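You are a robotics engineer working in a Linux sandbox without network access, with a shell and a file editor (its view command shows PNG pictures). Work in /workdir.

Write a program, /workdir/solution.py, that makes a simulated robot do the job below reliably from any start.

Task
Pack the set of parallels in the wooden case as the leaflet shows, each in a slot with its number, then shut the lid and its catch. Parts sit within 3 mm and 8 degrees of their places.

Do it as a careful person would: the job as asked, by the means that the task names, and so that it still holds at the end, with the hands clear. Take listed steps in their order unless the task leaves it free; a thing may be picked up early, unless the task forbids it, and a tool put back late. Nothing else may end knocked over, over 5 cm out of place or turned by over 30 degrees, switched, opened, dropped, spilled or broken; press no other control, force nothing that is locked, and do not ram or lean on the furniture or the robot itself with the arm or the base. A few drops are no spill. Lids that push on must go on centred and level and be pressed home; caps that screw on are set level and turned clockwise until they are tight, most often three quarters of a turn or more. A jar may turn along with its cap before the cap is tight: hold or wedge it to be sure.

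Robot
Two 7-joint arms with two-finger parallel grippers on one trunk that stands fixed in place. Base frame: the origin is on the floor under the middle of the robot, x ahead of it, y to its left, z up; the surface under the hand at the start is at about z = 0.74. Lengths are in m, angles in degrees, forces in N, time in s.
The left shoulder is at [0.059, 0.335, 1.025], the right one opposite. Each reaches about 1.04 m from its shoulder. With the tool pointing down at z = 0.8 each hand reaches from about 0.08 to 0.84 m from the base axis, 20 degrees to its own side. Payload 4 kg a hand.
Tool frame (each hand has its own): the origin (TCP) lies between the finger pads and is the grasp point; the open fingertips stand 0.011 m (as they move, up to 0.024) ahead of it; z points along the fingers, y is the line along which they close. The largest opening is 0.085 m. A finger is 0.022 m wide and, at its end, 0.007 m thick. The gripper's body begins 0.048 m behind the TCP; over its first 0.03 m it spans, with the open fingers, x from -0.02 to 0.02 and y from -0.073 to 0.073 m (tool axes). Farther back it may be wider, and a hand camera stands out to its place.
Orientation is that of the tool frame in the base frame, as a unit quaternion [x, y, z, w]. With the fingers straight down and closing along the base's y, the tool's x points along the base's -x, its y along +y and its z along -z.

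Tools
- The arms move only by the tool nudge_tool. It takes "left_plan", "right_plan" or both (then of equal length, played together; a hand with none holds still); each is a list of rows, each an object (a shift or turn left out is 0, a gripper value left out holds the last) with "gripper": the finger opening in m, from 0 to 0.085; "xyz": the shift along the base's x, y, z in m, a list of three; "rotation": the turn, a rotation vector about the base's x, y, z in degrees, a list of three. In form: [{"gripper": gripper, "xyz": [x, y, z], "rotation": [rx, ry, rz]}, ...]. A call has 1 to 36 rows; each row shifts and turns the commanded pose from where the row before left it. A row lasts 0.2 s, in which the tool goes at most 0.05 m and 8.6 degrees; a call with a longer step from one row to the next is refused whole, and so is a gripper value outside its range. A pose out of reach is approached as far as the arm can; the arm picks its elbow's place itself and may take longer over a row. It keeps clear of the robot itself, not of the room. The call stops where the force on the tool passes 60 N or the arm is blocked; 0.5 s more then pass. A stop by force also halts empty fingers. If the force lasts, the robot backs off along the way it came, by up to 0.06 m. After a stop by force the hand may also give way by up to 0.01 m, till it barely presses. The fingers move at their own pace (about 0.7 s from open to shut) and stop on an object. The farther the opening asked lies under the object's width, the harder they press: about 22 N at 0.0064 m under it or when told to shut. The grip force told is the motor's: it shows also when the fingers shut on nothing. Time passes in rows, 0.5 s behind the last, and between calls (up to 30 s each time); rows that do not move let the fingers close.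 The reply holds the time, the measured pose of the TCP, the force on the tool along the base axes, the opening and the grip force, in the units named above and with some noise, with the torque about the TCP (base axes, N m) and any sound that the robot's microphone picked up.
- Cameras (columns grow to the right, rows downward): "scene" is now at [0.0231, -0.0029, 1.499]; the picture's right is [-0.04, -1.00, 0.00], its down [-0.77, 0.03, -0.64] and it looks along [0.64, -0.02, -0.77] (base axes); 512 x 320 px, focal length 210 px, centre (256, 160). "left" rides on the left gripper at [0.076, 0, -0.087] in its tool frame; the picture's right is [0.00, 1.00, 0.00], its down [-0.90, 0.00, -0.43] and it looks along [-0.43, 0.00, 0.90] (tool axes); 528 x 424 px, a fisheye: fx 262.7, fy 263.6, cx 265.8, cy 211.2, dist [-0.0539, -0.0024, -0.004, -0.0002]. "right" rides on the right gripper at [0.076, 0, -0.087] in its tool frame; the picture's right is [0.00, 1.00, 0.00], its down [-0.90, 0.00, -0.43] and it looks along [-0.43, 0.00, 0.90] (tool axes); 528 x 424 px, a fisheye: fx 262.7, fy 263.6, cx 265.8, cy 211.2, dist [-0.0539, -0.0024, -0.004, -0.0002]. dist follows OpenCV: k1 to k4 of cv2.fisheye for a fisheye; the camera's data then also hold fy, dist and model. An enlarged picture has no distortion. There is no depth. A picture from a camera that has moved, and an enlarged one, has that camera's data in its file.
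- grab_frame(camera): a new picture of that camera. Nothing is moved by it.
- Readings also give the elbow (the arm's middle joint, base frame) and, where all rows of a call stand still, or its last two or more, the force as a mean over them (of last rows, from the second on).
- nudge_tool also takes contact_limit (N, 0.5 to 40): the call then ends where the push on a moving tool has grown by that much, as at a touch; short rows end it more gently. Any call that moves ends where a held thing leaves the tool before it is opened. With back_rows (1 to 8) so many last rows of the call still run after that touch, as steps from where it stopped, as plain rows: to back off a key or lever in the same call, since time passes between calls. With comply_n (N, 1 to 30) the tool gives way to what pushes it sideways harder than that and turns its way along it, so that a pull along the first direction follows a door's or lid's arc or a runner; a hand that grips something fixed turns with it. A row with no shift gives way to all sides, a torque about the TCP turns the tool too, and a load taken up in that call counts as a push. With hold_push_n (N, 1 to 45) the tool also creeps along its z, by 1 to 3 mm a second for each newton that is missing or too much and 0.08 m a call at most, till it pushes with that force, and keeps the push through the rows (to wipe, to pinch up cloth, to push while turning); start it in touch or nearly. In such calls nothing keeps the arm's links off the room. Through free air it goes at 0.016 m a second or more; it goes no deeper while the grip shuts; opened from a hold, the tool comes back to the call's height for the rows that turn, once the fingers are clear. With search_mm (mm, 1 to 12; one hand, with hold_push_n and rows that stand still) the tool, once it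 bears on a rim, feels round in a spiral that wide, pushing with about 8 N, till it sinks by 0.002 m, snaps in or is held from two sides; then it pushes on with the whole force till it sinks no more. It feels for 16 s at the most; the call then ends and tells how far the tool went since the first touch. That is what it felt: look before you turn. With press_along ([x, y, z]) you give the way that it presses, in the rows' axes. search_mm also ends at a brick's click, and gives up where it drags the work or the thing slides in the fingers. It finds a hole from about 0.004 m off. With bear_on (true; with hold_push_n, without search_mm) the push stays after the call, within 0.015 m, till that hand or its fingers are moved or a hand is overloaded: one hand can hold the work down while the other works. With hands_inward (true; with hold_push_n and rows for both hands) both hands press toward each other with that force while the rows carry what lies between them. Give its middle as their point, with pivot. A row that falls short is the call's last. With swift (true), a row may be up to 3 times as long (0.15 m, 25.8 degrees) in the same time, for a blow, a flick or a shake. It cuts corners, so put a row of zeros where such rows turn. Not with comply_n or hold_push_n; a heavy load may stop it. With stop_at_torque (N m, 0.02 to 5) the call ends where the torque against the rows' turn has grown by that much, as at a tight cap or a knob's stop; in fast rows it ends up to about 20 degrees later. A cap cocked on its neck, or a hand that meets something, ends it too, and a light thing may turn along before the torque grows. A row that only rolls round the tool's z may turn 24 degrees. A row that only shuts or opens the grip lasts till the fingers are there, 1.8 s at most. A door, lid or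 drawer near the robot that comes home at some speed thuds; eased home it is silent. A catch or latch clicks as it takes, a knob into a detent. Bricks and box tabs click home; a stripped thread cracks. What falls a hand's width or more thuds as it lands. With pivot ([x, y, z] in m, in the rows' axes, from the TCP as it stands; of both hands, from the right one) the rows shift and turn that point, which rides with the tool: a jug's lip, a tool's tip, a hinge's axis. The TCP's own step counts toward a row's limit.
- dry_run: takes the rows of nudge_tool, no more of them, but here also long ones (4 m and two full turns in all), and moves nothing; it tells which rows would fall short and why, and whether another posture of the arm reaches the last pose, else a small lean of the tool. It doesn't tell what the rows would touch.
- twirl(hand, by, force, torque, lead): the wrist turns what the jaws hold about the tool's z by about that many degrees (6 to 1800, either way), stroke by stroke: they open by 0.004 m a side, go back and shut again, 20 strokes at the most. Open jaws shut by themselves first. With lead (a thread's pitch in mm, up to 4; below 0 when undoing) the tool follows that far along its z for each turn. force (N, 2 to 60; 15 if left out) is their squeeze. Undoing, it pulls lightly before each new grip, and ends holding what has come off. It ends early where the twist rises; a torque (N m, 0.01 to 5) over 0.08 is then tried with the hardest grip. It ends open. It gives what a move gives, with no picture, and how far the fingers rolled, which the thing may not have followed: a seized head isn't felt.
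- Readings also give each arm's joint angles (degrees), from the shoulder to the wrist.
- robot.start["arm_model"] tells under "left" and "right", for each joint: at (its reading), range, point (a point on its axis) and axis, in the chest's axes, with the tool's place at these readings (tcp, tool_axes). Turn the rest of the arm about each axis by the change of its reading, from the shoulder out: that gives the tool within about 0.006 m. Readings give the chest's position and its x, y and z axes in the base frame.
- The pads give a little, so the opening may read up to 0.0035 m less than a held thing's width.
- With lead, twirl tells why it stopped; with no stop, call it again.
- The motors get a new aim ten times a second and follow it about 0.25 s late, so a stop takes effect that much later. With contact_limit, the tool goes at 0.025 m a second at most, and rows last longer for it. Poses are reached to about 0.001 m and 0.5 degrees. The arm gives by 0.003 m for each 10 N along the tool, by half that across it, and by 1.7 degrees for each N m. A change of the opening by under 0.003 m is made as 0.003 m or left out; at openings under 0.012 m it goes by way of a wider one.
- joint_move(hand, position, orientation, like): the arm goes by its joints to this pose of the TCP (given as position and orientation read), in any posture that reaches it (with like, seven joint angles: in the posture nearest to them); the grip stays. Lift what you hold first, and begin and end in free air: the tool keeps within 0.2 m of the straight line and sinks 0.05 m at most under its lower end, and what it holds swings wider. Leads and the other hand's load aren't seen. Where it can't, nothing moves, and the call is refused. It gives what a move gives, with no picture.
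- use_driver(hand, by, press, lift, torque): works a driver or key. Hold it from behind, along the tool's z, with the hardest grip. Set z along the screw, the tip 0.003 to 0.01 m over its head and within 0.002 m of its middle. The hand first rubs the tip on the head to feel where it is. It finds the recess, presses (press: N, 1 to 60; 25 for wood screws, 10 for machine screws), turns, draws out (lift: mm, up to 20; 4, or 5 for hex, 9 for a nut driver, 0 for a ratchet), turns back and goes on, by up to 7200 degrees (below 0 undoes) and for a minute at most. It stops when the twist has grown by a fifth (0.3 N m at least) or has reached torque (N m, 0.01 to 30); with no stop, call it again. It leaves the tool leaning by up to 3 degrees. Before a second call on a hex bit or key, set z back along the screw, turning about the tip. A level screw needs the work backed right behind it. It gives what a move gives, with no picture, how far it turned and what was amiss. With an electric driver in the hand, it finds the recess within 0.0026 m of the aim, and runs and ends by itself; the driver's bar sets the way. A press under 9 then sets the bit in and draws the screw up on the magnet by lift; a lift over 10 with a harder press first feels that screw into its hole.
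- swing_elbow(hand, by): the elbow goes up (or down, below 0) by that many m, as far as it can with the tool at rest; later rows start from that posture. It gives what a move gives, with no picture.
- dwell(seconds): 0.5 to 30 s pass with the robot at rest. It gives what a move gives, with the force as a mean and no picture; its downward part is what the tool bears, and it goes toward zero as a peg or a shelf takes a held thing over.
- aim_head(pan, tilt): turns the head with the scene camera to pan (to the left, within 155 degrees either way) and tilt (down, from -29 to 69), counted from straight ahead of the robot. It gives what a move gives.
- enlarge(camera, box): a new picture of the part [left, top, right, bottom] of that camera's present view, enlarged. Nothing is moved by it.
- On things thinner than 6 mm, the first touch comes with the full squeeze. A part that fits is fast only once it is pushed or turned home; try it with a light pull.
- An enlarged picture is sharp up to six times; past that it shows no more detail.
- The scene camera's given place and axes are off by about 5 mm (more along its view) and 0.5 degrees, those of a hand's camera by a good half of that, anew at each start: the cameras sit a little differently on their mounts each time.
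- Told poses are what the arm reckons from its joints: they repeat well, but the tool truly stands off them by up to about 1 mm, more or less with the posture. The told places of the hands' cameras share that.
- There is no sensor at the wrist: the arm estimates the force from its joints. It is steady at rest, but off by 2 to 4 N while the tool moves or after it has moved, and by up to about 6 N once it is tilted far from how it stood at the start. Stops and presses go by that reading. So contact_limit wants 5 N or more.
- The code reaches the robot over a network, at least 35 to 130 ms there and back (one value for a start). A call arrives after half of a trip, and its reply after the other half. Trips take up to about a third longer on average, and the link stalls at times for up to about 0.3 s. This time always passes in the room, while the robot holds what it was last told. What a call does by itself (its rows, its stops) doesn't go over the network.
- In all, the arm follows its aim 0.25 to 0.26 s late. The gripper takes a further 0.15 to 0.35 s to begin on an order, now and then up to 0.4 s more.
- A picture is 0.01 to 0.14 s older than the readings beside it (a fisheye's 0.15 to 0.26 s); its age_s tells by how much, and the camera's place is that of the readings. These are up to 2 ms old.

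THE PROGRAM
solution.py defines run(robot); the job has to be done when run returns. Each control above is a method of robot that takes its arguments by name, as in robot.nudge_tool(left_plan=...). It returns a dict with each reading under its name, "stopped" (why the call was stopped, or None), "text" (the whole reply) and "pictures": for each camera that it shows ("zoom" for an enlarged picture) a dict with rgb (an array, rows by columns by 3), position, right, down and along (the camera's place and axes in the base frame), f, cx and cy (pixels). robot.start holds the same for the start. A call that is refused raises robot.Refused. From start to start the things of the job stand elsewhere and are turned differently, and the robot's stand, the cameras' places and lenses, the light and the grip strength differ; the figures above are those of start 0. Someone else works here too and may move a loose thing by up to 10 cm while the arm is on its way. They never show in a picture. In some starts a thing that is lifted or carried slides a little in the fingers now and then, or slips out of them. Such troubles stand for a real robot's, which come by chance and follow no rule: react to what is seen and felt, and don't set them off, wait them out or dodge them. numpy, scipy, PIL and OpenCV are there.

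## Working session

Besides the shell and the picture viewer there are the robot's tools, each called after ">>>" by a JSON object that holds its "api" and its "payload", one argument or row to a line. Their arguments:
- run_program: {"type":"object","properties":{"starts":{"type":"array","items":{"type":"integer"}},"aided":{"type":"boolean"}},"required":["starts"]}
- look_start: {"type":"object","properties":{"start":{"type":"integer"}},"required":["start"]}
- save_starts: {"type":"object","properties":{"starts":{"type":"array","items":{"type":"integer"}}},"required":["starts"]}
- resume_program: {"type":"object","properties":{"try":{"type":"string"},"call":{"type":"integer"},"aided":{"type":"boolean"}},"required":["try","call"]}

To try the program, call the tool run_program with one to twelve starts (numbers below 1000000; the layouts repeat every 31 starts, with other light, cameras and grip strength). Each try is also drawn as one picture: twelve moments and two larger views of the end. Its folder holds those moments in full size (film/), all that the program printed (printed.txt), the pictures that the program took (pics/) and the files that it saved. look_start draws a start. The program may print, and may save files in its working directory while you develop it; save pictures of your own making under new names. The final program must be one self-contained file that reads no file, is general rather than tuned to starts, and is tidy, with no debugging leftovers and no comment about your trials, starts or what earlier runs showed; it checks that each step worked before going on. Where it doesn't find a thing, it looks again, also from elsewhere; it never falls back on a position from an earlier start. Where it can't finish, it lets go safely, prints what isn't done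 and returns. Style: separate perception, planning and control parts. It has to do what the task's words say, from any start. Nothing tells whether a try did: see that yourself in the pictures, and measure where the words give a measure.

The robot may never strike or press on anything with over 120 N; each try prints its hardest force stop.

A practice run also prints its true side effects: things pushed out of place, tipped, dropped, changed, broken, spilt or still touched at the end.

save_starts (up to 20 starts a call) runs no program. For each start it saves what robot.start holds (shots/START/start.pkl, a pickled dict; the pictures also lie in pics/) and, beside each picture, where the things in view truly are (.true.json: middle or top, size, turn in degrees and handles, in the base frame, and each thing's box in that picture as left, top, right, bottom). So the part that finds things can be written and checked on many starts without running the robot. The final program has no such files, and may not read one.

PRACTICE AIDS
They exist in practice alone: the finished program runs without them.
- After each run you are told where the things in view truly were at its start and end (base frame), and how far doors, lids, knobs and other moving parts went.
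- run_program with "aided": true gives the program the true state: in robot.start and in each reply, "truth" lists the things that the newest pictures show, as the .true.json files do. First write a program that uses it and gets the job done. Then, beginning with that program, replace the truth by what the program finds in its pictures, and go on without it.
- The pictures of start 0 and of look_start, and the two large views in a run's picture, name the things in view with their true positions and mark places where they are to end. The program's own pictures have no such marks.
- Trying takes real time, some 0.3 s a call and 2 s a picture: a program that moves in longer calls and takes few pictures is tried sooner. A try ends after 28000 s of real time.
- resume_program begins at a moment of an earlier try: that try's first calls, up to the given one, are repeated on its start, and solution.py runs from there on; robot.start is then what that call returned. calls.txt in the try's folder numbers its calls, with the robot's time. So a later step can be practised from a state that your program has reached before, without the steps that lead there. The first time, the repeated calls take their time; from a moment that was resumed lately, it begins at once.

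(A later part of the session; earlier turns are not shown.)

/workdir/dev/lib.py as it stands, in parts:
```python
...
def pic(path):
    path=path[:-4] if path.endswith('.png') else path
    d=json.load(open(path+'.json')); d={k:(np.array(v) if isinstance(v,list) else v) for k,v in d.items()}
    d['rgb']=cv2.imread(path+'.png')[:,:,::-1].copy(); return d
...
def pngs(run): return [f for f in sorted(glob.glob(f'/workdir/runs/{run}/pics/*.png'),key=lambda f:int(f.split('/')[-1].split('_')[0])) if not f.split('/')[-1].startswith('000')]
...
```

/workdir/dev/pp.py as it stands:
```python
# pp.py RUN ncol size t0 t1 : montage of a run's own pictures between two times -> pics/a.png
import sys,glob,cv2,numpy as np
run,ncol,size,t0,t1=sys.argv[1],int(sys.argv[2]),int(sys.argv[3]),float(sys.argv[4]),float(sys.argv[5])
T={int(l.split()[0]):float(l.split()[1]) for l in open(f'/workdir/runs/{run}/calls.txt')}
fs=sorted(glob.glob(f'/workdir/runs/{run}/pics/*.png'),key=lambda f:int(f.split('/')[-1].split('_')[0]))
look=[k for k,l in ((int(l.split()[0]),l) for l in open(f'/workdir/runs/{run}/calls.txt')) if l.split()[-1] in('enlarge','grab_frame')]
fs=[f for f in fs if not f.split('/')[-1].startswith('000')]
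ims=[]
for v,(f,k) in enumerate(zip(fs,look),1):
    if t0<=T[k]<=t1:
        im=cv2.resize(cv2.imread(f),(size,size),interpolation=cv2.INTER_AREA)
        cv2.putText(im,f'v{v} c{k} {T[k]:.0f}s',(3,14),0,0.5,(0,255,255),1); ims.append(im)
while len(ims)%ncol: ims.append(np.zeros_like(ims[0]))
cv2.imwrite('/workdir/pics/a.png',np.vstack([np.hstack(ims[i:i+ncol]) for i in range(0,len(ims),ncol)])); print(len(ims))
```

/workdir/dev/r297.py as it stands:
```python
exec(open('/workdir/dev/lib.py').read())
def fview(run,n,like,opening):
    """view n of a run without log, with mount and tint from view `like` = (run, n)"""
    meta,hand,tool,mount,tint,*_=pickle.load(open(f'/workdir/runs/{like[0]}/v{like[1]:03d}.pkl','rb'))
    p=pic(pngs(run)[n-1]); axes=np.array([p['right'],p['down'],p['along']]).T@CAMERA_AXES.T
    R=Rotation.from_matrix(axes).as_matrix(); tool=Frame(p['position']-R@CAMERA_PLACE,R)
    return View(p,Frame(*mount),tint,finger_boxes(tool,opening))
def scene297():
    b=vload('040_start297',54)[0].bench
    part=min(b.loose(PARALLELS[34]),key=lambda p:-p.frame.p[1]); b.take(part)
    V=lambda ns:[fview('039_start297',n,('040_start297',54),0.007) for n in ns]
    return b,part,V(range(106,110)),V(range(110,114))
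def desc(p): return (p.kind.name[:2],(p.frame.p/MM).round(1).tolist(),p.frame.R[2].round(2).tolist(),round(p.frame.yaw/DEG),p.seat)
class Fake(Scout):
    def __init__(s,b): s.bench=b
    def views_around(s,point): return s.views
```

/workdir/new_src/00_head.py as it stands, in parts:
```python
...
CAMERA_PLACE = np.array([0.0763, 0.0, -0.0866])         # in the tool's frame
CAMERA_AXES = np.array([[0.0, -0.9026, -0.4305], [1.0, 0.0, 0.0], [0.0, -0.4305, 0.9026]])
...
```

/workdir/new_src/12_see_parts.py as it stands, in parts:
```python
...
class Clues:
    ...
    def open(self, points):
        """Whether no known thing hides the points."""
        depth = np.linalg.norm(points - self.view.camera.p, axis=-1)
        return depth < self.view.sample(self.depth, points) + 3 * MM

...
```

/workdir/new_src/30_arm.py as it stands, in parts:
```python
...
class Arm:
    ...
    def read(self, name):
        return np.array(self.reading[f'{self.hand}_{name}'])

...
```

>>> {"api": "run_program", "payload": {
  "starts": [303,304,305,306,307,308,309,310,311,312,313,314]
}}

```text
start 303: the program ran to its end; ended at 1012 s after 460 calls; force stops 0; side effects: none; picture: runs/041_start303/film.png
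truly, at the start (base frame, m): wooden case middle [0.692, -0.035, 0.754], turned -22.0 degrees; steel parallel middle [0.536, 0.245, 0.76], turned -90.0 degrees; steel parallel middle [0.568, 0.245, 0.756], turned -90.0 degrees; steel parallel middle [0.6, 0.245, 0.766], turned -90.0 degrees; steel parallel middle [0.632, 0.245, 0.758], turned -90.0 degrees; steel parallel middle [0.664, 0.245, 0.764], turned -90.0 degrees; steel parallel middle [0.696, 0.245, 0.77], turned -90.0 degrees; steel parallel middle [0.728, 0.245, 0.762], turned -90.0 degrees; steel parallel middle [0.76, 0.245, 0.768], turned -90.0 degrees; steel parallel middle [0.536, -0.295, 0.758], turned -90.0 degrees; steel parallel middle [0.568, -0.295, 0.762], turned -90.0 degrees; steel parallel middle [0.6, -0.295, 0.756], turned -90.0 degrees; steel parallel middle [0.632, -0.295, 0.768], turned -90.0 degrees; steel parallel middle [0.664, -0.295, 0.76], turned -90.0 degrees; steel parallel middle [0.696, -0.295, 0.766], turned -90.0 degrees; steel parallel middle [0.728, -0.295, 0.77], turned -90.0 degrees
truly, at the end (base frame, m): wooden case middle [0.692, -0.035, 0.754], turned -22.0 degrees; steel parallel middle [0.613, -0.036, 0.773], turned -22.0 degrees; steel parallel middle [0.596, -0.077, 0.769], turned -22.0 degrees; steel parallel middle [0.789, 0.012, 0.783], turned -22.0 degrees; steel parallel middle [0.621, -0.016, 0.775], turned 159.0 degrees; steel parallel middle [0.781, -0.008, 0.781], turned 158.0 degrees; steel parallel middle [0.742, -0.111, 0.771], turned 158.0 degrees; steel parallel middle [0.757, -0.07, 0.775], turned 158.0 degrees; steel parallel middle [0.734, -0.131, 0.769], turned 158.0 degrees; steel parallel middle [0.645, 0.046, 0.781], turned 158.0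 degrees; steel parallel middle [0.75, -0.09, 0.773], turned 158.0 degrees; steel parallel middle [0.637, 0.025, 0.779], turned 158.0 degrees; steel parallel middle [0.653, 0.066, 0.783], turned 158.0 degrees; steel parallel middle [0.767, -0.05, 0.777], turned 158.0 degrees; deburring stone middle [0.683, -0.06, 0.77], turned 158.0 degrees; light module middle [0.563, -0.55, 0.761], turned -90.0 degrees
Trouble: the 42 mm parallel slipped out of the fingers.
Trouble: the 42 mm parallel had to be pushed.
Trouble: the 42 mm parallel had to be pushed.
Trouble: the 42 mm parallel had to be pushed.

start 304: the program ran to its end; ended at 1052 s after 520 calls; force stops 0; side effects: none; picture: runs/041_start304/film.png
truly, at the start (base frame, m): wooden case middle [0.778, -0.002, 0.754], turned 127.0 degrees; steel parallel middle [0.486, 0.295, 0.76], turned -90.0 degrees; steel parallel middle [0.518, 0.295, 0.756], turned -90.0 degrees; steel parallel middle [0.55, 0.295, 0.766], turned -90.0 degrees; steel parallel middle [0.582, 0.295, 0.758], turned -90.0 degrees; steel parallel middle [0.614, 0.295, 0.764], turned -90.0 degrees; steel parallel middle [0.646, 0.295, 0.77], turned -90.0 degrees; steel parallel middle [0.678, 0.295, 0.762], turned -90.0 degrees; steel parallel middle [0.71, 0.295, 0.768], turned -90.0 degrees; steel parallel middle [0.486, -0.245, 0.758], turned -90.0 degrees; steel parallel middle [0.518, -0.245, 0.762], turned -90.0 degrees; steel parallel middle [0.55, -0.245, 0.756], turned -90.0 degrees; steel parallel middle [0.582, -0.245, 0.768], turned -90.0 degrees; steel parallel middle [0.614, -0.245, 0.76], turned -90.0 degrees; steel parallel middle [0.646, -0.245, 0.766], turned -90.0 degrees; steel parallel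 middle [0.678, -0.245, 0.77], turned -90.0 degrees
truly, at the end (base frame, m): wooden case middle [0.582, 0.018, 0.754], turned 127.0 degrees; steel parallel middle [0.562, 0.095, 0.773], turned -53.0 degrees; steel parallel middle [0.686, 0.003, 0.769], turned -53.0 degrees; steel parallel middle [0.509, 0.055, 0.779], turned -53.0 degrees; steel parallel middle [0.58, 0.108, 0.771], turned -53.0 degrees; steel parallel middle [0.527, 0.068, 0.777], turned -53.0 degrees; steel parallel middle [0.563, -0.089, 0.783], turned -53.0 degrees; steel parallel middle [0.544, 0.082, 0.775], turned -53.0 degrees; steel parallel middle [0.492, 0.042, 0.781], turned -53.0 degrees; steel parallel middle [0.633, -0.037, 0.775], turned -53.0 degrees; steel parallel middle [0.596, 0.123, 0.769], turned 127.0 degrees; steel parallel middle [0.58, -0.076, 0.781], turned -53.0 degrees; oil phial middle [0.539, -0.015, 0.782], turned -19.0 degrees; deburring stone middle [0.602, 0.033, 0.77], turned 127.0 degrees; light module middle [0.513, -0.5, 0.761], turned -90.0 degrees; light module middle [0.513, -0.59, 0.761], turned -90.0 degrees
Trouble: the oil bottle slipped out of the fingers.
Trouble: the 38 mm parallel slipped out of the fingers.
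Trouble: the 34 mm parallel slipped out of the fingers.
Trouble: the 22 mm parallel slipped out of the fingers.

start 305: the program ran to its end; ended at 1004 s after 480 calls; force stops 0; side effects: none; picture: runs/041_start305/film.png
truly, at the start (base frame, m): wooden case middle [0.495, -0.036, 0.754], turned 89.0 degrees; steel parallel middle [0.386, 0.195, 0.76], turned -90.0 degrees; steel parallel middle [0.418, 0.195, 0.756], turned -90.0 degrees; steel parallel middle [0.45, 0.195, 0.766], turned -90.0 degrees; steel parallel middle [0.482, 0.195, 0.758], turned -90.0 degrees; steel parallel middle [0.514, 0.195, 0.764], turned -90.0 degrees; steel parallel middle [0.546, 0.195, 0.77], turned -90.0 degrees; steel parallel middle [0.578, 0.195, 0.762], turned -90.0 degrees; steel parallel middle [0.61, 0.195, 0.768], turned -90.0 degrees; steel parallel middle [0.386, -0.345, 0.758], turned -90.0 degrees; steel parallel middle [0.418, -0.345, 0.762], turned -90.0 degrees; steel parallel middle [0.45, -0.345, 0.756], turned -90.0 degrees; steel parallel middle [0.482, -0.345, 0.768], turned -90.0 degrees; steel parallel middle [0.514, -0.345, 0.76], turned -90.0 degrees; steel parallel middle [0.546, -0.345, 0.766], turned -90.0 degrees; steel parallel middle [0.578, -0.345, 0.77], turned -90.0 degrees
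truly, at the end (base frame, m): wooden case middle [0.495, -0.036, 0.754], turned 89.0 degrees; steel parallel middle [0.524, -0.111, 0.773], turned 89.0 degrees; steel parallel middle [0.546, -0.112, 0.771], turned -91.0 degrees; steel parallel middle [0.48, -0.11, 0.777], turned -91.0 degrees; steel parallel middle [0.414, -0.109, 0.783], turned -91.0 degrees; steel parallel middle [0.502, -0.111, 0.775], turned -91.0 degrees; steel parallel middle [0.436, -0.109, 0.781], turned -91.0 degrees; steel parallel middle [0.505, 0.039, 0.775], turned 89.0 degrees; steel parallel middle [0.571, 0.037, 0.769], turned 89.0 degrees; steel parallel middle [0.439, 0.04, 0.781], turned 89.0 degrees; steel parallel middle [0.527, 0.038, 0.773], turned 89.0 degrees; steel parallel middle [0.461, 0.04, 0.779], turned 89.0 degrees; steel parallel middle [0.417, 0.041, 0.783], turned 89.0 degrees; steel parallel middle [0.483, 0.039, 0.777], turned 89.0 degrees; deburring stone middle [0.521, -0.036, 0.77], turned 89.0 degrees; light module middle [0.413, -0.6, 0.761], turned -90.0 degrees
Trouble: the 42 mm parallel slipped out of the fingers.
Trouble: the 34 mm parallel slipped out of the fingers.
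Trouble: the 22 mm parallel slipped out of the fingers.

start 306: the program ran to its end; ended at 874 s after 396 calls; force stops 0; side effects: none; picture: runs/041_start306/film.png
truly, at the start (base frame, m): wooden case middle [0.653, 0.096, 0.754], turned 160.0 degrees; steel parallel middle [0.486, 0.345, 0.76], turned -90.0 degrees; steel parallel middle [0.518, 0.345, 0.756], turned -90.0 degrees; steel parallel middle [0.55, 0.345, 0.766], turned -90.0 degrees; steel parallel middle [0.582, 0.345, 0.758], turned -90.0 degrees; steel parallel middle [0.614, 0.345, 0.764], turned -90.0 degrees; steel parallel middle [0.646, 0.345, 0.77], turned -90.0 degrees; steel parallel middle [0.678, 0.345, 0.762], turned -90.0 degrees; steel parallel middle [0.71, 0.345, 0.768], turned -90.0 degrees; steel parallel middle [0.486, -0.195, 0.758], turned -90.0 degrees; steel parallel middle [0.518, -0.195, 0.762], turned -90.0 degrees; steel parallel middle [0.55, -0.195, 0.756], turned -90.0 degrees; steel parallel middle [0.582, -0.195, 0.768], turned -90.0 degrees; steel parallel middle [0.614, -0.195, 0.76], turned -90.0 degrees; steel parallel middle [0.646, -0.195, 0.766], turned -90.0 degrees; steel parallel middle [0.678, -0.195, 0.77], turned -90.0 degrees
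truly, at the end (base frame, m): wooden case middle [0.653, 0.096, 0.754], turned 160.0 degrees; steel parallel middle [0.734, 0.099, 0.773], turned 160.0 degrees; steel parallel middle [0.61, 0.191, 0.769], turned 160.0 degrees; steel parallel middle [0.711, 0.037, 0.779], turned 160.0 degrees; steel parallel middle [0.602, 0.17, 0.771], turned 160.0 degrees; steel parallel middle [0.719, 0.058, 0.777], turned 160.0 degrees; steel parallel middle [0.696, -0.005, 0.783], turned 160.0 degrees; steel parallel middle [0.726, 0.078, 0.775], turned 160.0 degrees; steel parallel middle [0.704, 0.016, 0.781], turned 160.0 degrees; steel parallel middle [0.742, 0.12, 0.771], turned -20.0 degrees; steel parallel middle [0.587, 0.129, 0.775], turned 160.0 degrees; steel parallel middle [0.749, 0.14, 0.769], turned -20.0 degrees; steel parallel middle [0.565, 0.067, 0.781], turned 160.0 degrees; steel parallel middle [0.595, 0.15, 0.773], turned 160.0 degrees; steel parallel middle [0.572, 0.088, 0.779], turned -20.0 degrees; steel parallel middle [0.557, 0.046, 0.783], turned -20.0 degrees

start 307: the program ran to its end; ended at 833 s after 400 calls; force stops 0; side effects: none; picture: runs/041_start307/film.png
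truly, at the start (base frame, m): wooden case middle [0.577, -0.047, 0.754], turned -8.0 degrees; steel parallel middle [0.486, 0.195, 0.76], turned -90.0 degrees; steel parallel middle [0.518, 0.195, 0.756], turned -90.0 degrees; steel parallel middle [0.55, 0.195, 0.766], turned -90.0 degrees; steel parallel middle [0.582, 0.195, 0.758], turned -90.0 degrees; steel parallel middle [0.614, 0.195, 0.764], turned -90.0 degrees; steel parallel middle [0.646, 0.195, 0.77], turned -90.0 degrees; steel parallel middle [0.678, 0.195, 0.762], turned -90.0 degrees; steel parallel middle [0.71, 0.195, 0.768], turned -90.0 degrees; steel parallel middle [0.486, -0.345, 0.758], turned -90.0 degrees; steel parallel middle [0.518, -0.345, 0.762], turned -90.0 degrees; steel parallel middle [0.55, -0.345, 0.756], turned -90.0 degrees; steel parallel middle [0.582, -0.345, 0.768], turned -90.0 degrees; steel parallel middle [0.614, -0.345, 0.76], turned -90.0 degrees; steel parallel middle [0.646, -0.345, 0.766], turned -90.0 degrees; steel parallel middle [0.678, -0.345, 0.77], turned -90.0 degrees
truly, at the end (base frame, m): wooden case middle [0.577, -0.047, 0.754], turned -8.0 degrees; steel parallel middle [0.5, -0.068, 0.773], turned 172.0 degrees; steel parallel middle [0.495, -0.111, 0.769], turned 172.0 degrees; steel parallel middle [0.509, -0.002, 0.779], turned 172.0 degrees; steel parallel middle [0.497, -0.089, 0.771], turned 172.0 degrees; steel parallel middle [0.506, -0.024, 0.777], turned 172.0 degrees; steel parallel middle [0.515, 0.041, 0.783], turned 172.0 degrees; steel parallel middle [0.503, -0.046, 0.775], turned 172.0 degrees; steel parallel middle [0.512, 0.02, 0.781], turned 172.0 degrees; steel parallel middle [0.644, -0.109, 0.771], turned -8.0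 degrees; steel parallel middle [0.65, -0.066, 0.775], turned -7.0 degrees; steel parallel middle [0.641, -0.131, 0.769], turned -8.0 degrees; steel parallel middle [0.657, 0.0, 0.781], turned -8.0 degrees; steel parallel middle [0.647, -0.088, 0.773], turned -8.0 degrees; steel parallel middle [0.656, -0.022, 0.779], turned -8.0 degrees; steel parallel middle [0.662, 0.021, 0.783], turned -8.0 degrees

start 308: the program ran to its end; ended at 881 s after 451 calls; force stops 0; side effects: none; picture: runs/041_start308/film.png
truly, at the start (base frame, m): wooden case middle [0.667, -0.006, 0.754], turned 126.0 degrees; steel parallel middle [0.486, 0.295, 0.76], turned -90.0 degrees; steel parallel middle [0.518, 0.295, 0.756], turned -90.0 degrees; steel parallel middle [0.55, 0.295, 0.766], turned -90.0 degrees; steel parallel middle [0.582, 0.295, 0.758], turned -90.0 degrees; steel parallel middle [0.614, 0.295, 0.764], turned -90.0 degrees; steel parallel middle [0.646, 0.295, 0.77], turned -90.0 degrees; steel parallel middle [0.678, 0.295, 0.762], turned -90.0 degrees; steel parallel middle [0.71, 0.295, 0.768], turned -90.0 degrees; steel parallel middle [0.486, -0.245, 0.758], turned -90.0 degrees; steel parallel middle [0.518, -0.245, 0.762], turned -90.0 degrees; steel parallel middle [0.55, -0.245, 0.756], turned -90.0 degrees; steel parallel middle [0.582, -0.245, 0.768], turned -90.0 degrees; steel parallel middle [0.614, -0.245, 0.76], turned -90.0 degrees; steel parallel middle [0.646, -0.245, 0.766], turned -90.0 degrees; steel parallel middle [0.678, -0.245, 0.77], turned -90.0 degrees
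truly, at the end (base frame, m): wooden case middle [0.593, 0.019, 0.754], turned 127.0 degrees; steel parallel middle [0.574, 0.095, 0.773], turned -53.0 degrees; steel parallel middle [0.61, 0.122, 0.769], turned -53.0 degrees; steel parallel middle [0.521, 0.056, 0.779], turned -53.0 degrees; steel parallel middle [0.592, 0.109, 0.771], turned -54.0 degrees; steel parallel middle [0.539, 0.069, 0.777], turned -54.0 degrees; steel parallel middle [0.574, -0.089, 0.783], turned -53.0 degrees; steel parallel middle [0.556, 0.083, 0.775], turned -53.0 degrees; steel parallel middle [0.503, 0.043, 0.781], turned -54.0 degrees; steel parallel middle [0.609, -0.063, 0.779], turned 127.0 degrees; steel parallel middle [0.485, 0.032, 0.783], turned -53.0 degrees; steel parallel middle [0.627, -0.05, 0.777], turned 127.0 degrees; oil phial middle [0.551, -0.014, 0.782], turned -56.0 degrees; deburring stone middle [0.613, 0.033, 0.77], turned 127.0 degrees; light module middle [0.513, -0.5, 0.761], turned -90.0 degrees; light module middle [0.513, -0.59, 0.761], turned -90.0 degrees
Trouble: the 22 mm parallel slipped out of the fingers.
Trouble: the 22 mm parallel slipped out of the fingers.

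start 309: the program ran to its end; ended at 776 s after 418 calls; force stops 0; side effects: none; picture: runs/041_start309/film.png
truly, at the start (base frame, m): wooden case middle [0.663, -0.046, 0.754], turned 81.0 degrees; steel parallel middle [0.536, 0.245, 0.76], turned -90.0 degrees; steel parallel middle [0.568, 0.245, 0.756], turned -90.0 degrees; steel parallel middle [0.6, 0.245, 0.766], turned -90.0 degrees; steel parallel middle [0.632, 0.245, 0.758], turned -90.0 degrees; steel parallel middle [0.664, 0.245, 0.764], turned -90.0 degrees; steel parallel middle [0.696, 0.245, 0.77], turned -90.0 degrees; steel parallel middle [0.728, 0.245, 0.762], turned -90.0 degrees; steel parallel middle [0.76, 0.245, 0.768], turned -90.0 degrees; steel parallel middle [0.536, -0.295, 0.758], turned -90.0 degrees; steel parallel middle [0.568, -0.295, 0.762], turned -90.0 degrees; steel parallel middle [0.6, -0.295, 0.756], turned -90.0 degrees; steel parallel middle [0.632, -0.295, 0.768], turned -90.0 degrees; steel parallel middle [0.664, -0.295, 0.76], turned -90.0 degrees; steel parallel middle [0.696, -0.295, 0.766], turned -90.0 degrees; steel parallel middle [0.728, -0.295, 0.77], turned -90.0 degrees
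truly, at the end (base frame, m): wooden case middle [0.615, -0.046, 0.754], turned 80.0 degrees; steel parallel middle [0.657, 0.022, 0.773], turned -100.0 degrees; steel parallel middle [0.701, 0.014, 0.769], turned -100.0 degrees; steel parallel middle [0.592, 0.033, 0.779], turned -100.0 degrees; steel parallel middle [0.679, 0.018, 0.771], turned -100.0 degrees; steel parallel middle [0.614, 0.029, 0.777], turned -100.0 degrees; steel parallel middle [0.524, -0.106, 0.783], turned -100.0 degrees; steel parallel middle [0.636, 0.025, 0.775], turned -100.0 degrees; steel parallel middle [0.545, -0.11, 0.781], turned -100.0 degrees; steel parallel middle [0.654, -0.127, 0.771], turned -100.0 degrees; steel parallel middle [0.611, -0.119, 0.775], turned -100.0 degrees; steel parallel middle [0.676, -0.13, 0.769], turned -100.0 degrees; steel parallel middle [0.571, 0.038, 0.781], turned -100.0 degrees; steel parallel middle [0.633, -0.123, 0.773], turned -100.0 degrees; steel parallel middle [0.567, -0.112, 0.779], turned -100.0 degrees; steel parallel middle [0.549, 0.042, 0.783], turned -100.0 degrees

start 310: the program ran to its end; ended at 942 s after 456 calls; force stops 0; side effects: none; picture: runs/041_start310/film.png
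truly, at the start (base frame, m): wooden case middle [0.636, 0.026, 0.754], turned -177.0 degrees; steel parallel middle [0.536, 0.295, 0.76], turned -90.0 degrees; steel parallel middle [0.568, 0.295, 0.756], turned -90.0 degrees; steel parallel middle [0.6, 0.295, 0.766], turned -90.0 degrees; steel parallel middle [0.632, 0.295, 0.758], turned -90.0 degrees; steel parallel middle [0.664, 0.295, 0.764], turned -90.0 degrees; steel parallel middle [0.696, 0.295, 0.77], turned -90.0 degrees; steel parallel middle [0.728, 0.295, 0.762], turned -90.0 degrees; steel parallel middle [0.76, 0.295, 0.768], turned -90.0 degrees; steel parallel middle [0.536, -0.245, 0.758], turned -90.0 degrees; steel parallel middle [0.568, -0.245, 0.762], turned -90.0 degrees; steel parallel middle [0.6, -0.245, 0.756], turned -90.0 degrees; steel parallel middle [0.632, -0.245, 0.768], turned -90.0 degrees; steel parallel middle [0.664, -0.245, 0.76], turned -90.0 degrees; steel parallel middle [0.696, -0.245, 0.766], turned -90.0 degrees; steel parallel middle [0.728, -0.245, 0.77], turned -90.0 degrees
truly, at the end (base frame, m): wooden case middle [0.637, 0.026, 0.754], turned -177.0 degrees; steel parallel middle [0.71, 0.06, 0.773], turned 3.0 degrees; steel parallel middle [0.708, 0.104, 0.769], turned 3.0 degrees; steel parallel middle [0.565, -0.013, 0.779], turned 3.0 degrees; steel parallel middle [0.709, 0.082, 0.771], turned 3.0 degrees; steel parallel middle [0.564, 0.009, 0.777], turned 3.0 degrees; steel parallel middle [0.567, -0.057, 0.783], turned 3.0 degrees; steel parallel middle [0.711, 0.038, 0.775], turned 3.0 degrees; steel parallel middle [0.712, -0.028, 0.781], turned 3.0 degrees; oil phial middle [0.64, -0.029, 0.782], turned 136.0 degrees; deburring stone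 middle [0.636, 0.052, 0.77], turned 3.0 degrees; light module middle [0.563, -0.5, 0.761], turned -90.0 degrees; light module middle [0.563, -0.59, 0.761], turned -90.0 degrees; light module middle [0.658, -0.5, 0.761], turned -90.0 degrees; terminal housing middle [0.563, -0.68, 0.761], turned -90.0 degrees; light module middle [0.658, -0.59, 0.761], turned -90.0 degrees
Trouble: the oilstone had to be pushed.
Trouble: the 46 mm parallel slipped out of the fingers.
Trouble: the 46 mm parallel slipped out of the fingers.
Trouble: the 42 mm parallel does not sit right in its place.

start 311: the program ran to its end; ended at 751 s after 415 calls; force stops 0; side effects: none; picture: runs/041_start311/film.png
truly, at the start (base frame, m): wooden case middle [0.679, -0.017, 0.754], turned 82.0 degrees; steel parallel middle [0.536, 0.245, 0.76], turned -90.0 degrees; steel parallel middle [0.568, 0.245, 0.756], turned -90.0 degrees; steel parallel middle [0.6, 0.245, 0.766], turned -90.0 degrees; steel parallel middle [0.632, 0.245, 0.758], turned -90.0 degrees; steel parallel middle [0.664, 0.245, 0.764], turned -90.0 degrees; steel parallel middle [0.696, 0.245, 0.77], turned -90.0 degrees; steel parallel middle [0.728, 0.245, 0.762], turned -90.0 degrees; steel parallel middle [0.76, 0.245, 0.768], turned -90.0 degrees; steel parallel middle [0.536, -0.295, 0.758], turned -90.0 degrees; steel parallel middle [0.568, -0.295, 0.762], turned -90.0 degrees; steel parallel middle [0.6, -0.295, 0.756], turned -90.0 degrees; steel parallel middle [0.632, -0.295, 0.768], turned -90.0 degrees; steel parallel middle [0.664, -0.295, 0.76], turned -90.0 degrees; steel parallel middle [0.696, -0.295, 0.766], turned -90.0 degrees; steel parallel middle [0.728, -0.295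, 0.77], turned -90.0 degrees
truly, at the end (base frame, m): wooden case middle [0.631, -0.06, 0.754], turned 79.0 degrees; steel parallel middle [0.674, 0.007, 0.773], turned -101.0 degrees; steel parallel middle [0.718, 0.0, 0.769], turned -101.0 degrees; steel parallel middle [0.61, 0.019, 0.779], turned -101.0 degrees; steel parallel middle [0.696, 0.004, 0.771], turned -101.0 degrees; steel parallel middle [0.631, 0.015, 0.777], turned -101.0 degrees; steel parallel middle [0.539, -0.119, 0.783], turned -100.0 degrees; steel parallel middle [0.653, 0.011, 0.775], turned -101.0 degrees; steel parallel middle [0.588, 0.023, 0.781], turned -101.0 degrees; steel parallel middle [0.669, -0.141, 0.771], turned -101.0 degrees; steel parallel middle [0.626, -0.133, 0.775], turned -101.0 degrees; steel parallel middle [0.691, -0.145, 0.769], turned -101.0 degrees; steel parallel middle [0.561, -0.121, 0.781], turned -101.0 degrees; steel parallel middle [0.648, -0.137, 0.773], turned -101.0 degrees; steel parallel middle [0.583, -0.125, 0.779], turned -101.0 degrees; steel parallel middle [0.566, 0.028, 0.783], turned -101.0 degrees

start 312: the program ran to its end; ended at 777 s after 410 calls; force stops 0; side effects: none; picture: runs/041_start312/film.png
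truly, at the start (base frame, m): wooden case middle [0.676, 0.027, 0.754], turned 79.0 degrees; steel parallel middle [0.486, 0.295, 0.76], turned -90.0 degrees; steel parallel middle [0.518, 0.295, 0.756], turned -90.0 degrees; steel parallel middle [0.55, 0.295, 0.766], turned -90.0 degrees; steel parallel middle [0.582, 0.295, 0.758], turned -90.0 degrees; steel parallel middle [0.614, 0.295, 0.764], turned -90.0 degrees; steel parallel middle [0.646, 0.295, 0.77], turned -90.0 degrees; steel parallel middle [0.678, 0.295, 0.762], turned -90.0 degrees; steel parallel middle [0.71, 0.295, 0.768], turned -90.0 degrees; steel parallel middle [0.486, -0.245, 0.758], turned -90.0 degrees; steel parallel middle [0.518, -0.245, 0.762], turned -90.0 degrees; steel parallel middle [0.55, -0.245, 0.756], turned -90.0 degrees; steel parallel middle [0.582, -0.245, 0.768], turned -90.0 degrees; steel parallel middle [0.614, -0.245, 0.76], turned -90.0 degrees; steel parallel middle [0.646, -0.245, 0.766], turned -90.0 degrees; steel parallel middle [0.678, -0.245, 0.77], turned -90.0 degrees
truly, at the end (base frame, m): wooden case middle [0.625, 0.029, 0.754], turned 78.0 degrees; steel parallel middle [0.67, 0.095, 0.773], turned 78.0 degrees; steel parallel middle [0.713, 0.086, 0.769], turned -102.0 degrees; steel parallel middle [0.606, 0.108, 0.779], turned 78.0 degrees; steel parallel middle [0.692, 0.09, 0.771], turned -102.0 degrees; steel parallel middle [0.627, 0.104, 0.777], turned -102.0 degrees; steel parallel middle [0.532, -0.028, 0.783], turned -102.0 degrees; steel parallel middle [0.649, 0.099, 0.775], turned -102.0 degrees; steel parallel middle [0.584, 0.113, 0.781], turned -102.0 degrees; steel parallel middle [0.619, -0.044, 0.775], turned -102.0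 degrees; steel parallel middle [0.683, -0.059, 0.769], turned -102.0 degrees; steel parallel middle [0.554, -0.031, 0.781], turned -102.0 degrees; steel parallel middle [0.64, -0.049, 0.773], turned -102.0 degrees; steel parallel middle [0.576, -0.035, 0.779], turned -102.0 degrees; steel parallel middle [0.563, 0.119, 0.783], turned -102.0 degrees; steel parallel middle [0.597, -0.04, 0.777], turned -102.0 degrees

start 313: the program ran to its end; ended at 877 s after 411 calls; force stops 0; side effects: none; picture: runs/041_start313/film.png
truly, at the start (base frame, m): wooden case middle [0.68, 0.015, 0.754], turned 36.0 degrees; steel parallel middle [0.486, 0.295, 0.76], turned -90.0 degrees; steel parallel middle [0.518, 0.295, 0.756], turned -90.0 degrees; steel parallel middle [0.55, 0.295, 0.766], turned -90.0 degrees; steel parallel middle [0.582, 0.295, 0.758], turned -90.0 degrees; steel parallel middle [0.614, 0.295, 0.764], turned -90.0 degrees; steel parallel middle [0.646, 0.295, 0.77], turned -90.0 degrees; steel parallel middle [0.678, 0.295, 0.762], turned -90.0 degrees; steel parallel middle [0.71, 0.295, 0.768], turned -90.0 degrees; steel parallel middle [0.486, -0.245, 0.758], turned -90.0 degrees; steel parallel middle [0.518, -0.245, 0.762], turned -90.0 degrees; steel parallel middle [0.55, -0.245, 0.756], turned -90.0 degrees; steel parallel middle [0.582, -0.245, 0.768], turned -90.0 degrees; steel parallel middle [0.614, -0.245, 0.76], turned -90.0 degrees; steel parallel middle [0.646, -0.245, 0.766], turned -90.0 degrees; steel parallel middle [0.678, -0.245, 0.77], turned -90.0 degrees
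truly, at the end (base frame, m): wooden case middle [0.658, 0.015, 0.754], turned 34.0 degrees; steel parallel middle [0.615, -0.052, 0.773], turned 34.0 degrees; steel parallel middle [0.639, -0.089, 0.769], turned 34.0 degrees; steel parallel middle [0.7, 0.086, 0.779], turned 34.0 degrees; steel parallel middle [0.603, -0.034, 0.775], turned -146.0 degrees; steel parallel middle [0.762, -0.005, 0.769], turned -146.0 degrees; steel parallel middle [0.565, 0.021, 0.781], turned -146.0 degrees; steel parallel middle [0.737, 0.032, 0.773], turned -145.0 degrees; steel parallel middle [0.578, 0.002, 0.779], turned -146.0 degrees; steel parallel middle [0.553, 0.039, 0.783], turned -145.0 degrees; steel parallel middle [0.59, -0.016, 0.777], turned -146.0 degrees; deburring stone middle [0.673, -0.006, 0.77], turned 34.0 degrees; light module middle [0.513, -0.5, 0.761], turned -90.0 degrees; light module middle [0.513, -0.59, 0.761], turned -90.0 degrees; light module middle [0.608, -0.5, 0.761], turned -90.0 degrees; light module middle [0.608, -0.59, 0.761], turned -90.0 degrees
Trouble: the oilstone slipped out of the fingers.

start 314: the program ran to its end; ended at 973 s after 498 calls; force stops 0; side effects: none; picture: runs/041_start314/film.png
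truly, at the start (base frame, m): wooden case middle [0.733, -0.041, 0.754], turned 87.0 degrees; steel parallel middle [0.486, 0.245, 0.76], turned -90.0 degrees; steel parallel middle [0.518, 0.245, 0.756], turned -90.0 degrees; steel parallel middle [0.55, 0.245, 0.766], turned -90.0 degrees; steel parallel middle [0.582, 0.245, 0.758], turned -90.0 degrees; steel parallel middle [0.614, 0.245, 0.764], turned -90.0 degrees; steel parallel middle [0.646, 0.245, 0.77], turned -90.0 degrees; steel parallel middle [0.678, 0.245, 0.762], turned -90.0 degrees; steel parallel middle [0.71, 0.245, 0.768], turned -90.0 degrees; steel parallel middle [0.486, -0.295, 0.758], turned -90.0 degrees; steel parallel middle [0.518, -0.295, 0.762], turned -90.0 degrees; steel parallel middle [0.55, -0.295, 0.756], turned -90.0 degrees; steel parallel middle [0.582, -0.295, 0.768], turned -90.0 degrees; steel parallel middle [0.614, -0.295, 0.76], turned -90.0 degrees; steel parallel middle [0.646, -0.295, 0.766], turned -90.0 degrees; steel parallel middle [0.678, -0.295, 0.77], turned -90.0 degrees
truly, at the end (base frame, m): wooden case middle [0.585, -0.04, 0.754], turned 87.0 degrees; steel parallel middle [0.619, 0.032, 0.773], turned -93.0 degrees; steel parallel middle [0.663, 0.03, 0.769], turned -93.0 degrees; steel parallel middle [0.546, -0.113, 0.779], turned -93.0 degrees; steel parallel middle [0.641, 0.031, 0.771], turned -93.0 degrees; steel parallel middle [0.576, 0.034, 0.777], turned -93.0 degrees; steel parallel middle [0.503, -0.11, 0.783], turned -93.0 degrees; steel parallel middle [0.597, 0.033, 0.775], turned -93.0 degrees; steel parallel middle [0.525, -0.111, 0.781], turned -93.0 degrees; steel parallel middle [0.59, -0.113, 0.775], turned -93.0 degrees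; steel parallel middle [0.656, -0.116, 0.769], turned -93.0 degrees; steel parallel middle [0.529, 0.038, 0.781], turned -93.0 degrees; steel parallel middle [0.612, -0.114, 0.773], turned -93.0 degrees; steel parallel middle [0.554, 0.037, 0.779], turned 87.0 degrees; steel parallel middle [0.51, 0.039, 0.783], turned -93.0 degrees; steel parallel middle [0.569, -0.112, 0.777], turned -93.0 degrees
Trouble: the 38 mm parallel slipped out of the fingers.
Trouble: the 38 mm parallel had to be pushed.
Trouble: the 38 mm parallel had to be pushed.
Trouble: the 38 mm parallel slipped out of the fingers.
```

```bash
cd /workdir; wc -l /tmp/reg_old.txt /tmp/reg_new.txt; diff /tmp/reg_old.txt /tmp/reg_new.txt | cut -c1-260; pgrep -fa regress; grep "PUSH\|STOPPED\|thud\|click\|OUT OF" runs/041_*/log.txt | cut -c1-150
```

```text
  56 /tmp/reg_old.txt
  56 /tmp/reg_new.txt
 112 total
17c17
< 037_start278 46 [('42', [763.0, 246.0, 768.0], [0.0, 0.2, 1.0], None)]
---
> 037_start278 46 [('42', [763.0, 245.0, 768.0], [0.0, 0.2, 1.0], None)]
28,29c28,29
< 033_start180 62 [('34', [707.0, -245.0, 764.0], [0.0, 0.2, 1.0], None)]
< 033_start180 71 [('30', [519.0, -245.0, 762.0], [0.0, 0.0, 1.0], None)]
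---
> 033_start180 62 [('34', [707.0, -244.0, 764.0], [0.0, 0.2, 1.0], None)]
> 033_start180 71 [('30', [518.0, -245.0, 762.0], [0.0, 0.0, 1.0], None)]
39c39
< 033_start196 162 [('42', [582.0, -308.0, 765.0], [0.1, 0.0, 1.0], None)]
---
> 033_start196 162 [('42', [582.0, -308.0, 766.0], [0.1, 0.0, 1.0], None)]
41c41
< 033_start196 183 [('42', [582.0, -308.0, 765.0], [0.1, 0.0, 1.0], None)]
---
> 033_start196 183 [('42', [581.0, -308.0, 765.0], [0.1, 0.0, 1.0], None)]
49c49
< 032_start160 77 [('34', [689.0, -244.0, 753.0], [0.2, 1.0, 0.1], None), ('26', [662.0, -195.0, 760.0], [0.0, 0.2, 1.0], None), ('26', [664.0, -195.0, 760.0], [0.0, 0.0, 1.0], None)]
---
> 032_start160 77 [('34', [689.0, -244.0, 753.0], [0.2, 1.0, 0.0], None), ('26', [662.0, -195.0, 759.0], [0.0, 0.2, 1.0], None), ('26', [664.0, -195.0, 760.0], [0.0, 0.0, 1.0], None)]
runs/041_start303/log.txt: 358.3 v042 PUSH behind [ 0. 67.  0.] tool z [ 0.24 -0.24 -0.94] went [-0. 67.  1.] [-0.1 -1.7  0. ]
runs/041_start303/log.txt: 393.5 v046 PUSH behind [-1. 47.  0.] tool z [ 0.25 -0.24 -0.94] went [-1. 46. -0.] [ 0.3 -4.4  2.2]
runs/041_start303/log.txt: 419.7 v050 PUSH behind [-1. 47.  0.] tool z [ 0.25 -0.24 -0.94] went [-1. 47.  1.] [-0.7  0.9  0.5]
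runs/041_start303/log.txt:1005.9 v108 !! right None ['heard: click'] False [ 20.8  54.   12.3  72.  -20.5  52.1  66.5]
runs/041_start304/log.txt:1045.7 v141 !! left None ['heard: click'] False [ 24.7  59.6  20.5  61.4 -34.2  61.7 -34.9]
runs/041_start305/log.txt: 997.7 v118 !! right None ['heard: click'] False [ 28.5  61.5   6.1  53.6  -9.2  71.7 -23.6]
runs/041_start306/log.txt: 867.4 v090 !! left None ['heard: click'] False [  9.4  61.3   4.6  54.3 -12.7  66.8 -71.9]
runs/041_start307/log.txt: 826.8 v090 !! right None ['heard: click'] False [ 27.2  46.4  20.9  92.  -31.7  45.7 -87.3]
runs/041_start308/log.txt: 874.7 v113 !! left None ['heard: click'] False [ 26.5  61.9  27.4  58.3 -40.7  65.3 -32.5]
runs/041_start309/log.txt: 768.9 v098 !! right None ['heard: click'] False [  4.3  69.2 -10.7  45.9 -23.2  64.1  -9.8]
runs/041_start310/log.txt: 163.1 v021 PUSH behind [  0. -47.   0.] tool z [ 0.45  0.46 -0.77] went [ -0. -48.  -0.] [-1.8  4.1 -0.8]
runs/041_start310/log.txt: 233.2 v030 !! right stopped in row 21 (right hand): the held thing left the tool; the commanded pose is now the measured on
runs/041_start310/log.txt: 935.4 v111 !! left None ['heard: click'] False [ 21.2  53.2  13.4  73.8 -22.7  53.9  87.1]
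runs/041_start311/log.txt: 744.1 v100 !! right None ['heard: click'] False [ -2.3  73.7 -31.4  40.6  -0.9  65.1 -19.3]
runs/041_start312/log.txt: 769.8 v097 !! right None ['heard: click'] False [  8.2  70.5  -5.8  48.4 -40.9  58.1  -3.1]
runs/041_start313/log.txt: 870.2 v096 !! right None ['heard: click'] False [ 28.3  65.6  34.   51.8 -45.8  66.5 -52.2]
runs/041_start314/log.txt: 477.9 v068 PUSH drag [ 25. -16.   0.] tool z [ 0.07 -0.33 -0.94] went [ 25. -15.  -5.] [-1.3  1.8  4.9]
runs/041_start314/log.txt: 515.1 v072 PUSH drag [16. 25.  0.] tool z [ 0.08 -0.33 -0.94] went [15. 20. -1.] [-1.3 -3.5  7.8]
runs/041_start314/log.txt: 966.6 v127 !! right None ['heard: click'] False [  5.5  68.6 -12.5  47.5 -21.3  65.6  -5.8]
```

```bash
cd /workdir && python3 dev/pp.py 039_start297 8 190 330 790
```

```text
56
```

View /workdir/pics/a.png

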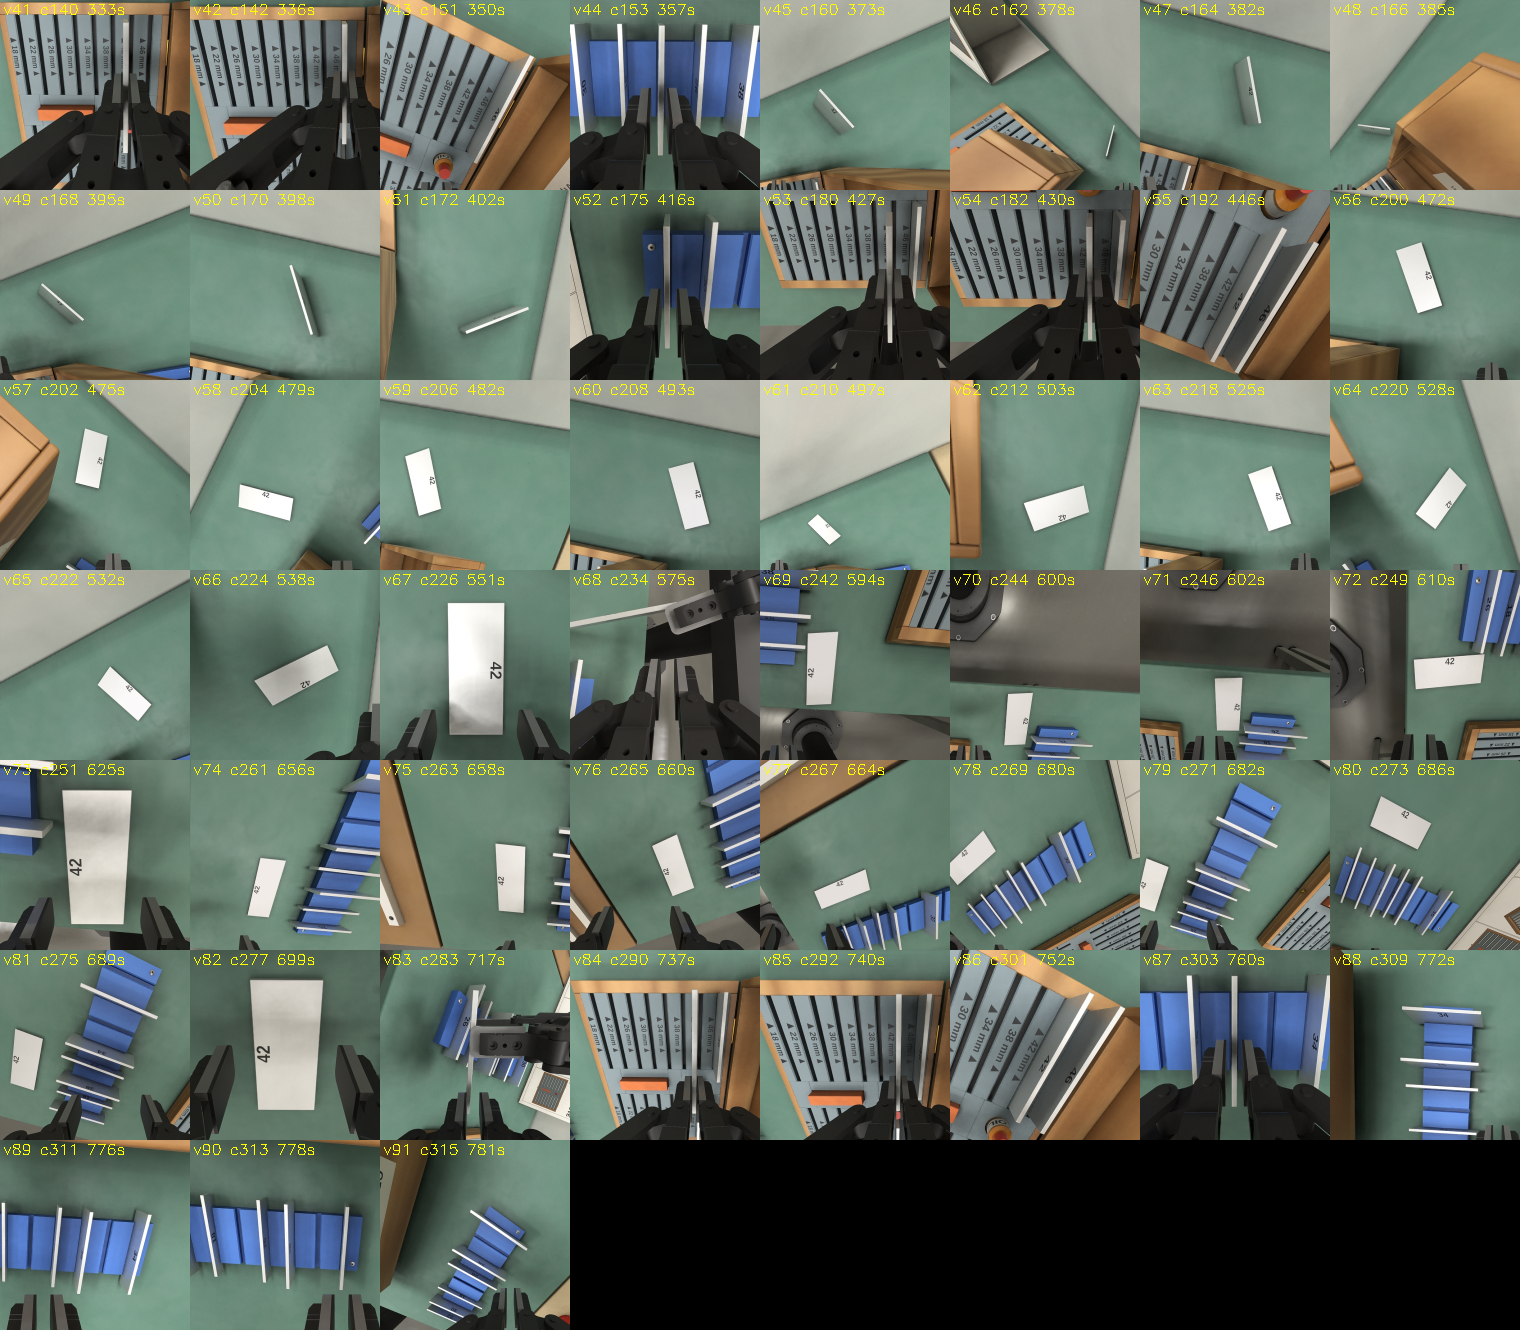

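```bash
cd /workdir && export OMP_NUM_THREADS=1 && sed -n 224,243p runs/039_start297/calls.txt | tr '\n' ';'; cat dev/sim.py | head -30; grep -n "TAKE 42" runs/040_start297/log.txt; cat > /tmp/t.py <<'E'
exec(open('/workdir/dev/r297.py').read())
for n in (66,67,68,69,73):
    p=pic(pngs('039_start297')[n-1]); axes=np.array([p['right'],p['down'],p['along']]).T@CAMERA_AXES.T
    R=Rotation.from_matrix(axes).as_matrix(); print(n,p['position']-R@CAMERA_PLACE,R[:,2],R[:,0])
E
python3 /tmp/t.py; python3 dev/pp.py 039_start297 2 640 550 576
```

```text
224 537.5 s enlarge;225 550.8 s nudge_tool;226 550.9 s enlarge;227 553.0 s nudge_tool;228 555.0 s nudge_tool;229 557.8 s nudge_tool;230 565.8 s nudge_tool;231 567.4 s nudge_tool;232 570.2 s swing_elbow;233 574.6 s nudge_tool;234 574.6 s enlarge;235 575.5 s nudge_tool;236 577.9 s nudge_tool;237 579.3 s nudge_tool;238 580.4 s nudge_tool;239 587.4 s nudge_tool;240 589.5 s swing_elbow;241 594.1 s nudge_tool;242 594.1 s enlarge;243 600.0 s nudge_tool;# offline planning on the known layouts
exec(open('/workdir/dev/lib.py').read())
sys.path.insert(0,'/workdir/dev'); from layouts import layout
import time
REACHES=[Reach([0.059,0.335,1.025]),Reach([0.059,-0.335,1.025])]
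def bench_of(s):
    cx,cy,yaw,x0,yl,_=layout(s)
    case=Frame.level(cx,cy,INSERT_Z,yaw*DEG)@Frame(np.array([0,0.003,0]))
    top=Box.spanning(Frame(np.zeros(3)),[x0-0.09,yl-0.70,0],[x0+0.51,yl+0.26,2])
    racks=[Frame.level(x0+0.112,y,TABLE_Z+0.015) for y in (yl,yl-0.54)]
    b=Bench(top,racks,[leaflet_box(0.345,Frame.level(x0+0.295,yl-0.085,TABLE_Z))],case)
    for y,order in ((yl,(26,18,38,22,34,46,30,42)),(yl-0.54,(22,30,18,42,26,38,46,34))):
        for k,size in enumerate(order): b.parts.append(Part(PARALLELS[size],Frame.level(x0+0.032*k,y,RACK_FLOOR_Z+size*MM,np.pi/2)))
    return b
72: 285.1 v038 TAKE 42 mm parallel left [1.1, 0.5, -0.2, 0.0, -0.0, 0.0] 0.65 cost 1.01 grip [0.0, 0.0, 3.9]
84: 321.2 v042 TAKE 42 mm parallel right [-0.3, -0.0, -0.1, 0.0, -0.0, 0.0] 0.77 cost 1.06 grip [-4.2, 0.0, 3.6]
66 [ 0.8825 -0.1895  0.9477] [ 0.5     0.0675 -0.8634] [-0.1428  0.9897 -0.0054]
67 [ 0.8463 -0.2442  0.7845] [ 0.3027  0.1484 -0.9415] [0.8421 0.421  0.3371]
68 [0.4551 0.2212 0.8508] [-0.489  -0.6456 -0.5866] [ 0.4462 -0.7629  0.4678]
69 [0.3869 0.2214 0.883 ] [-0.001   0.0017 -1.    ] [ 0.9981  0.0608 -0.0009]
73 [0.4427 0.168  0.7914] [ 0.0003  0.0056 -1.    ] [0.994  0.1093 0.0009]
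2
```

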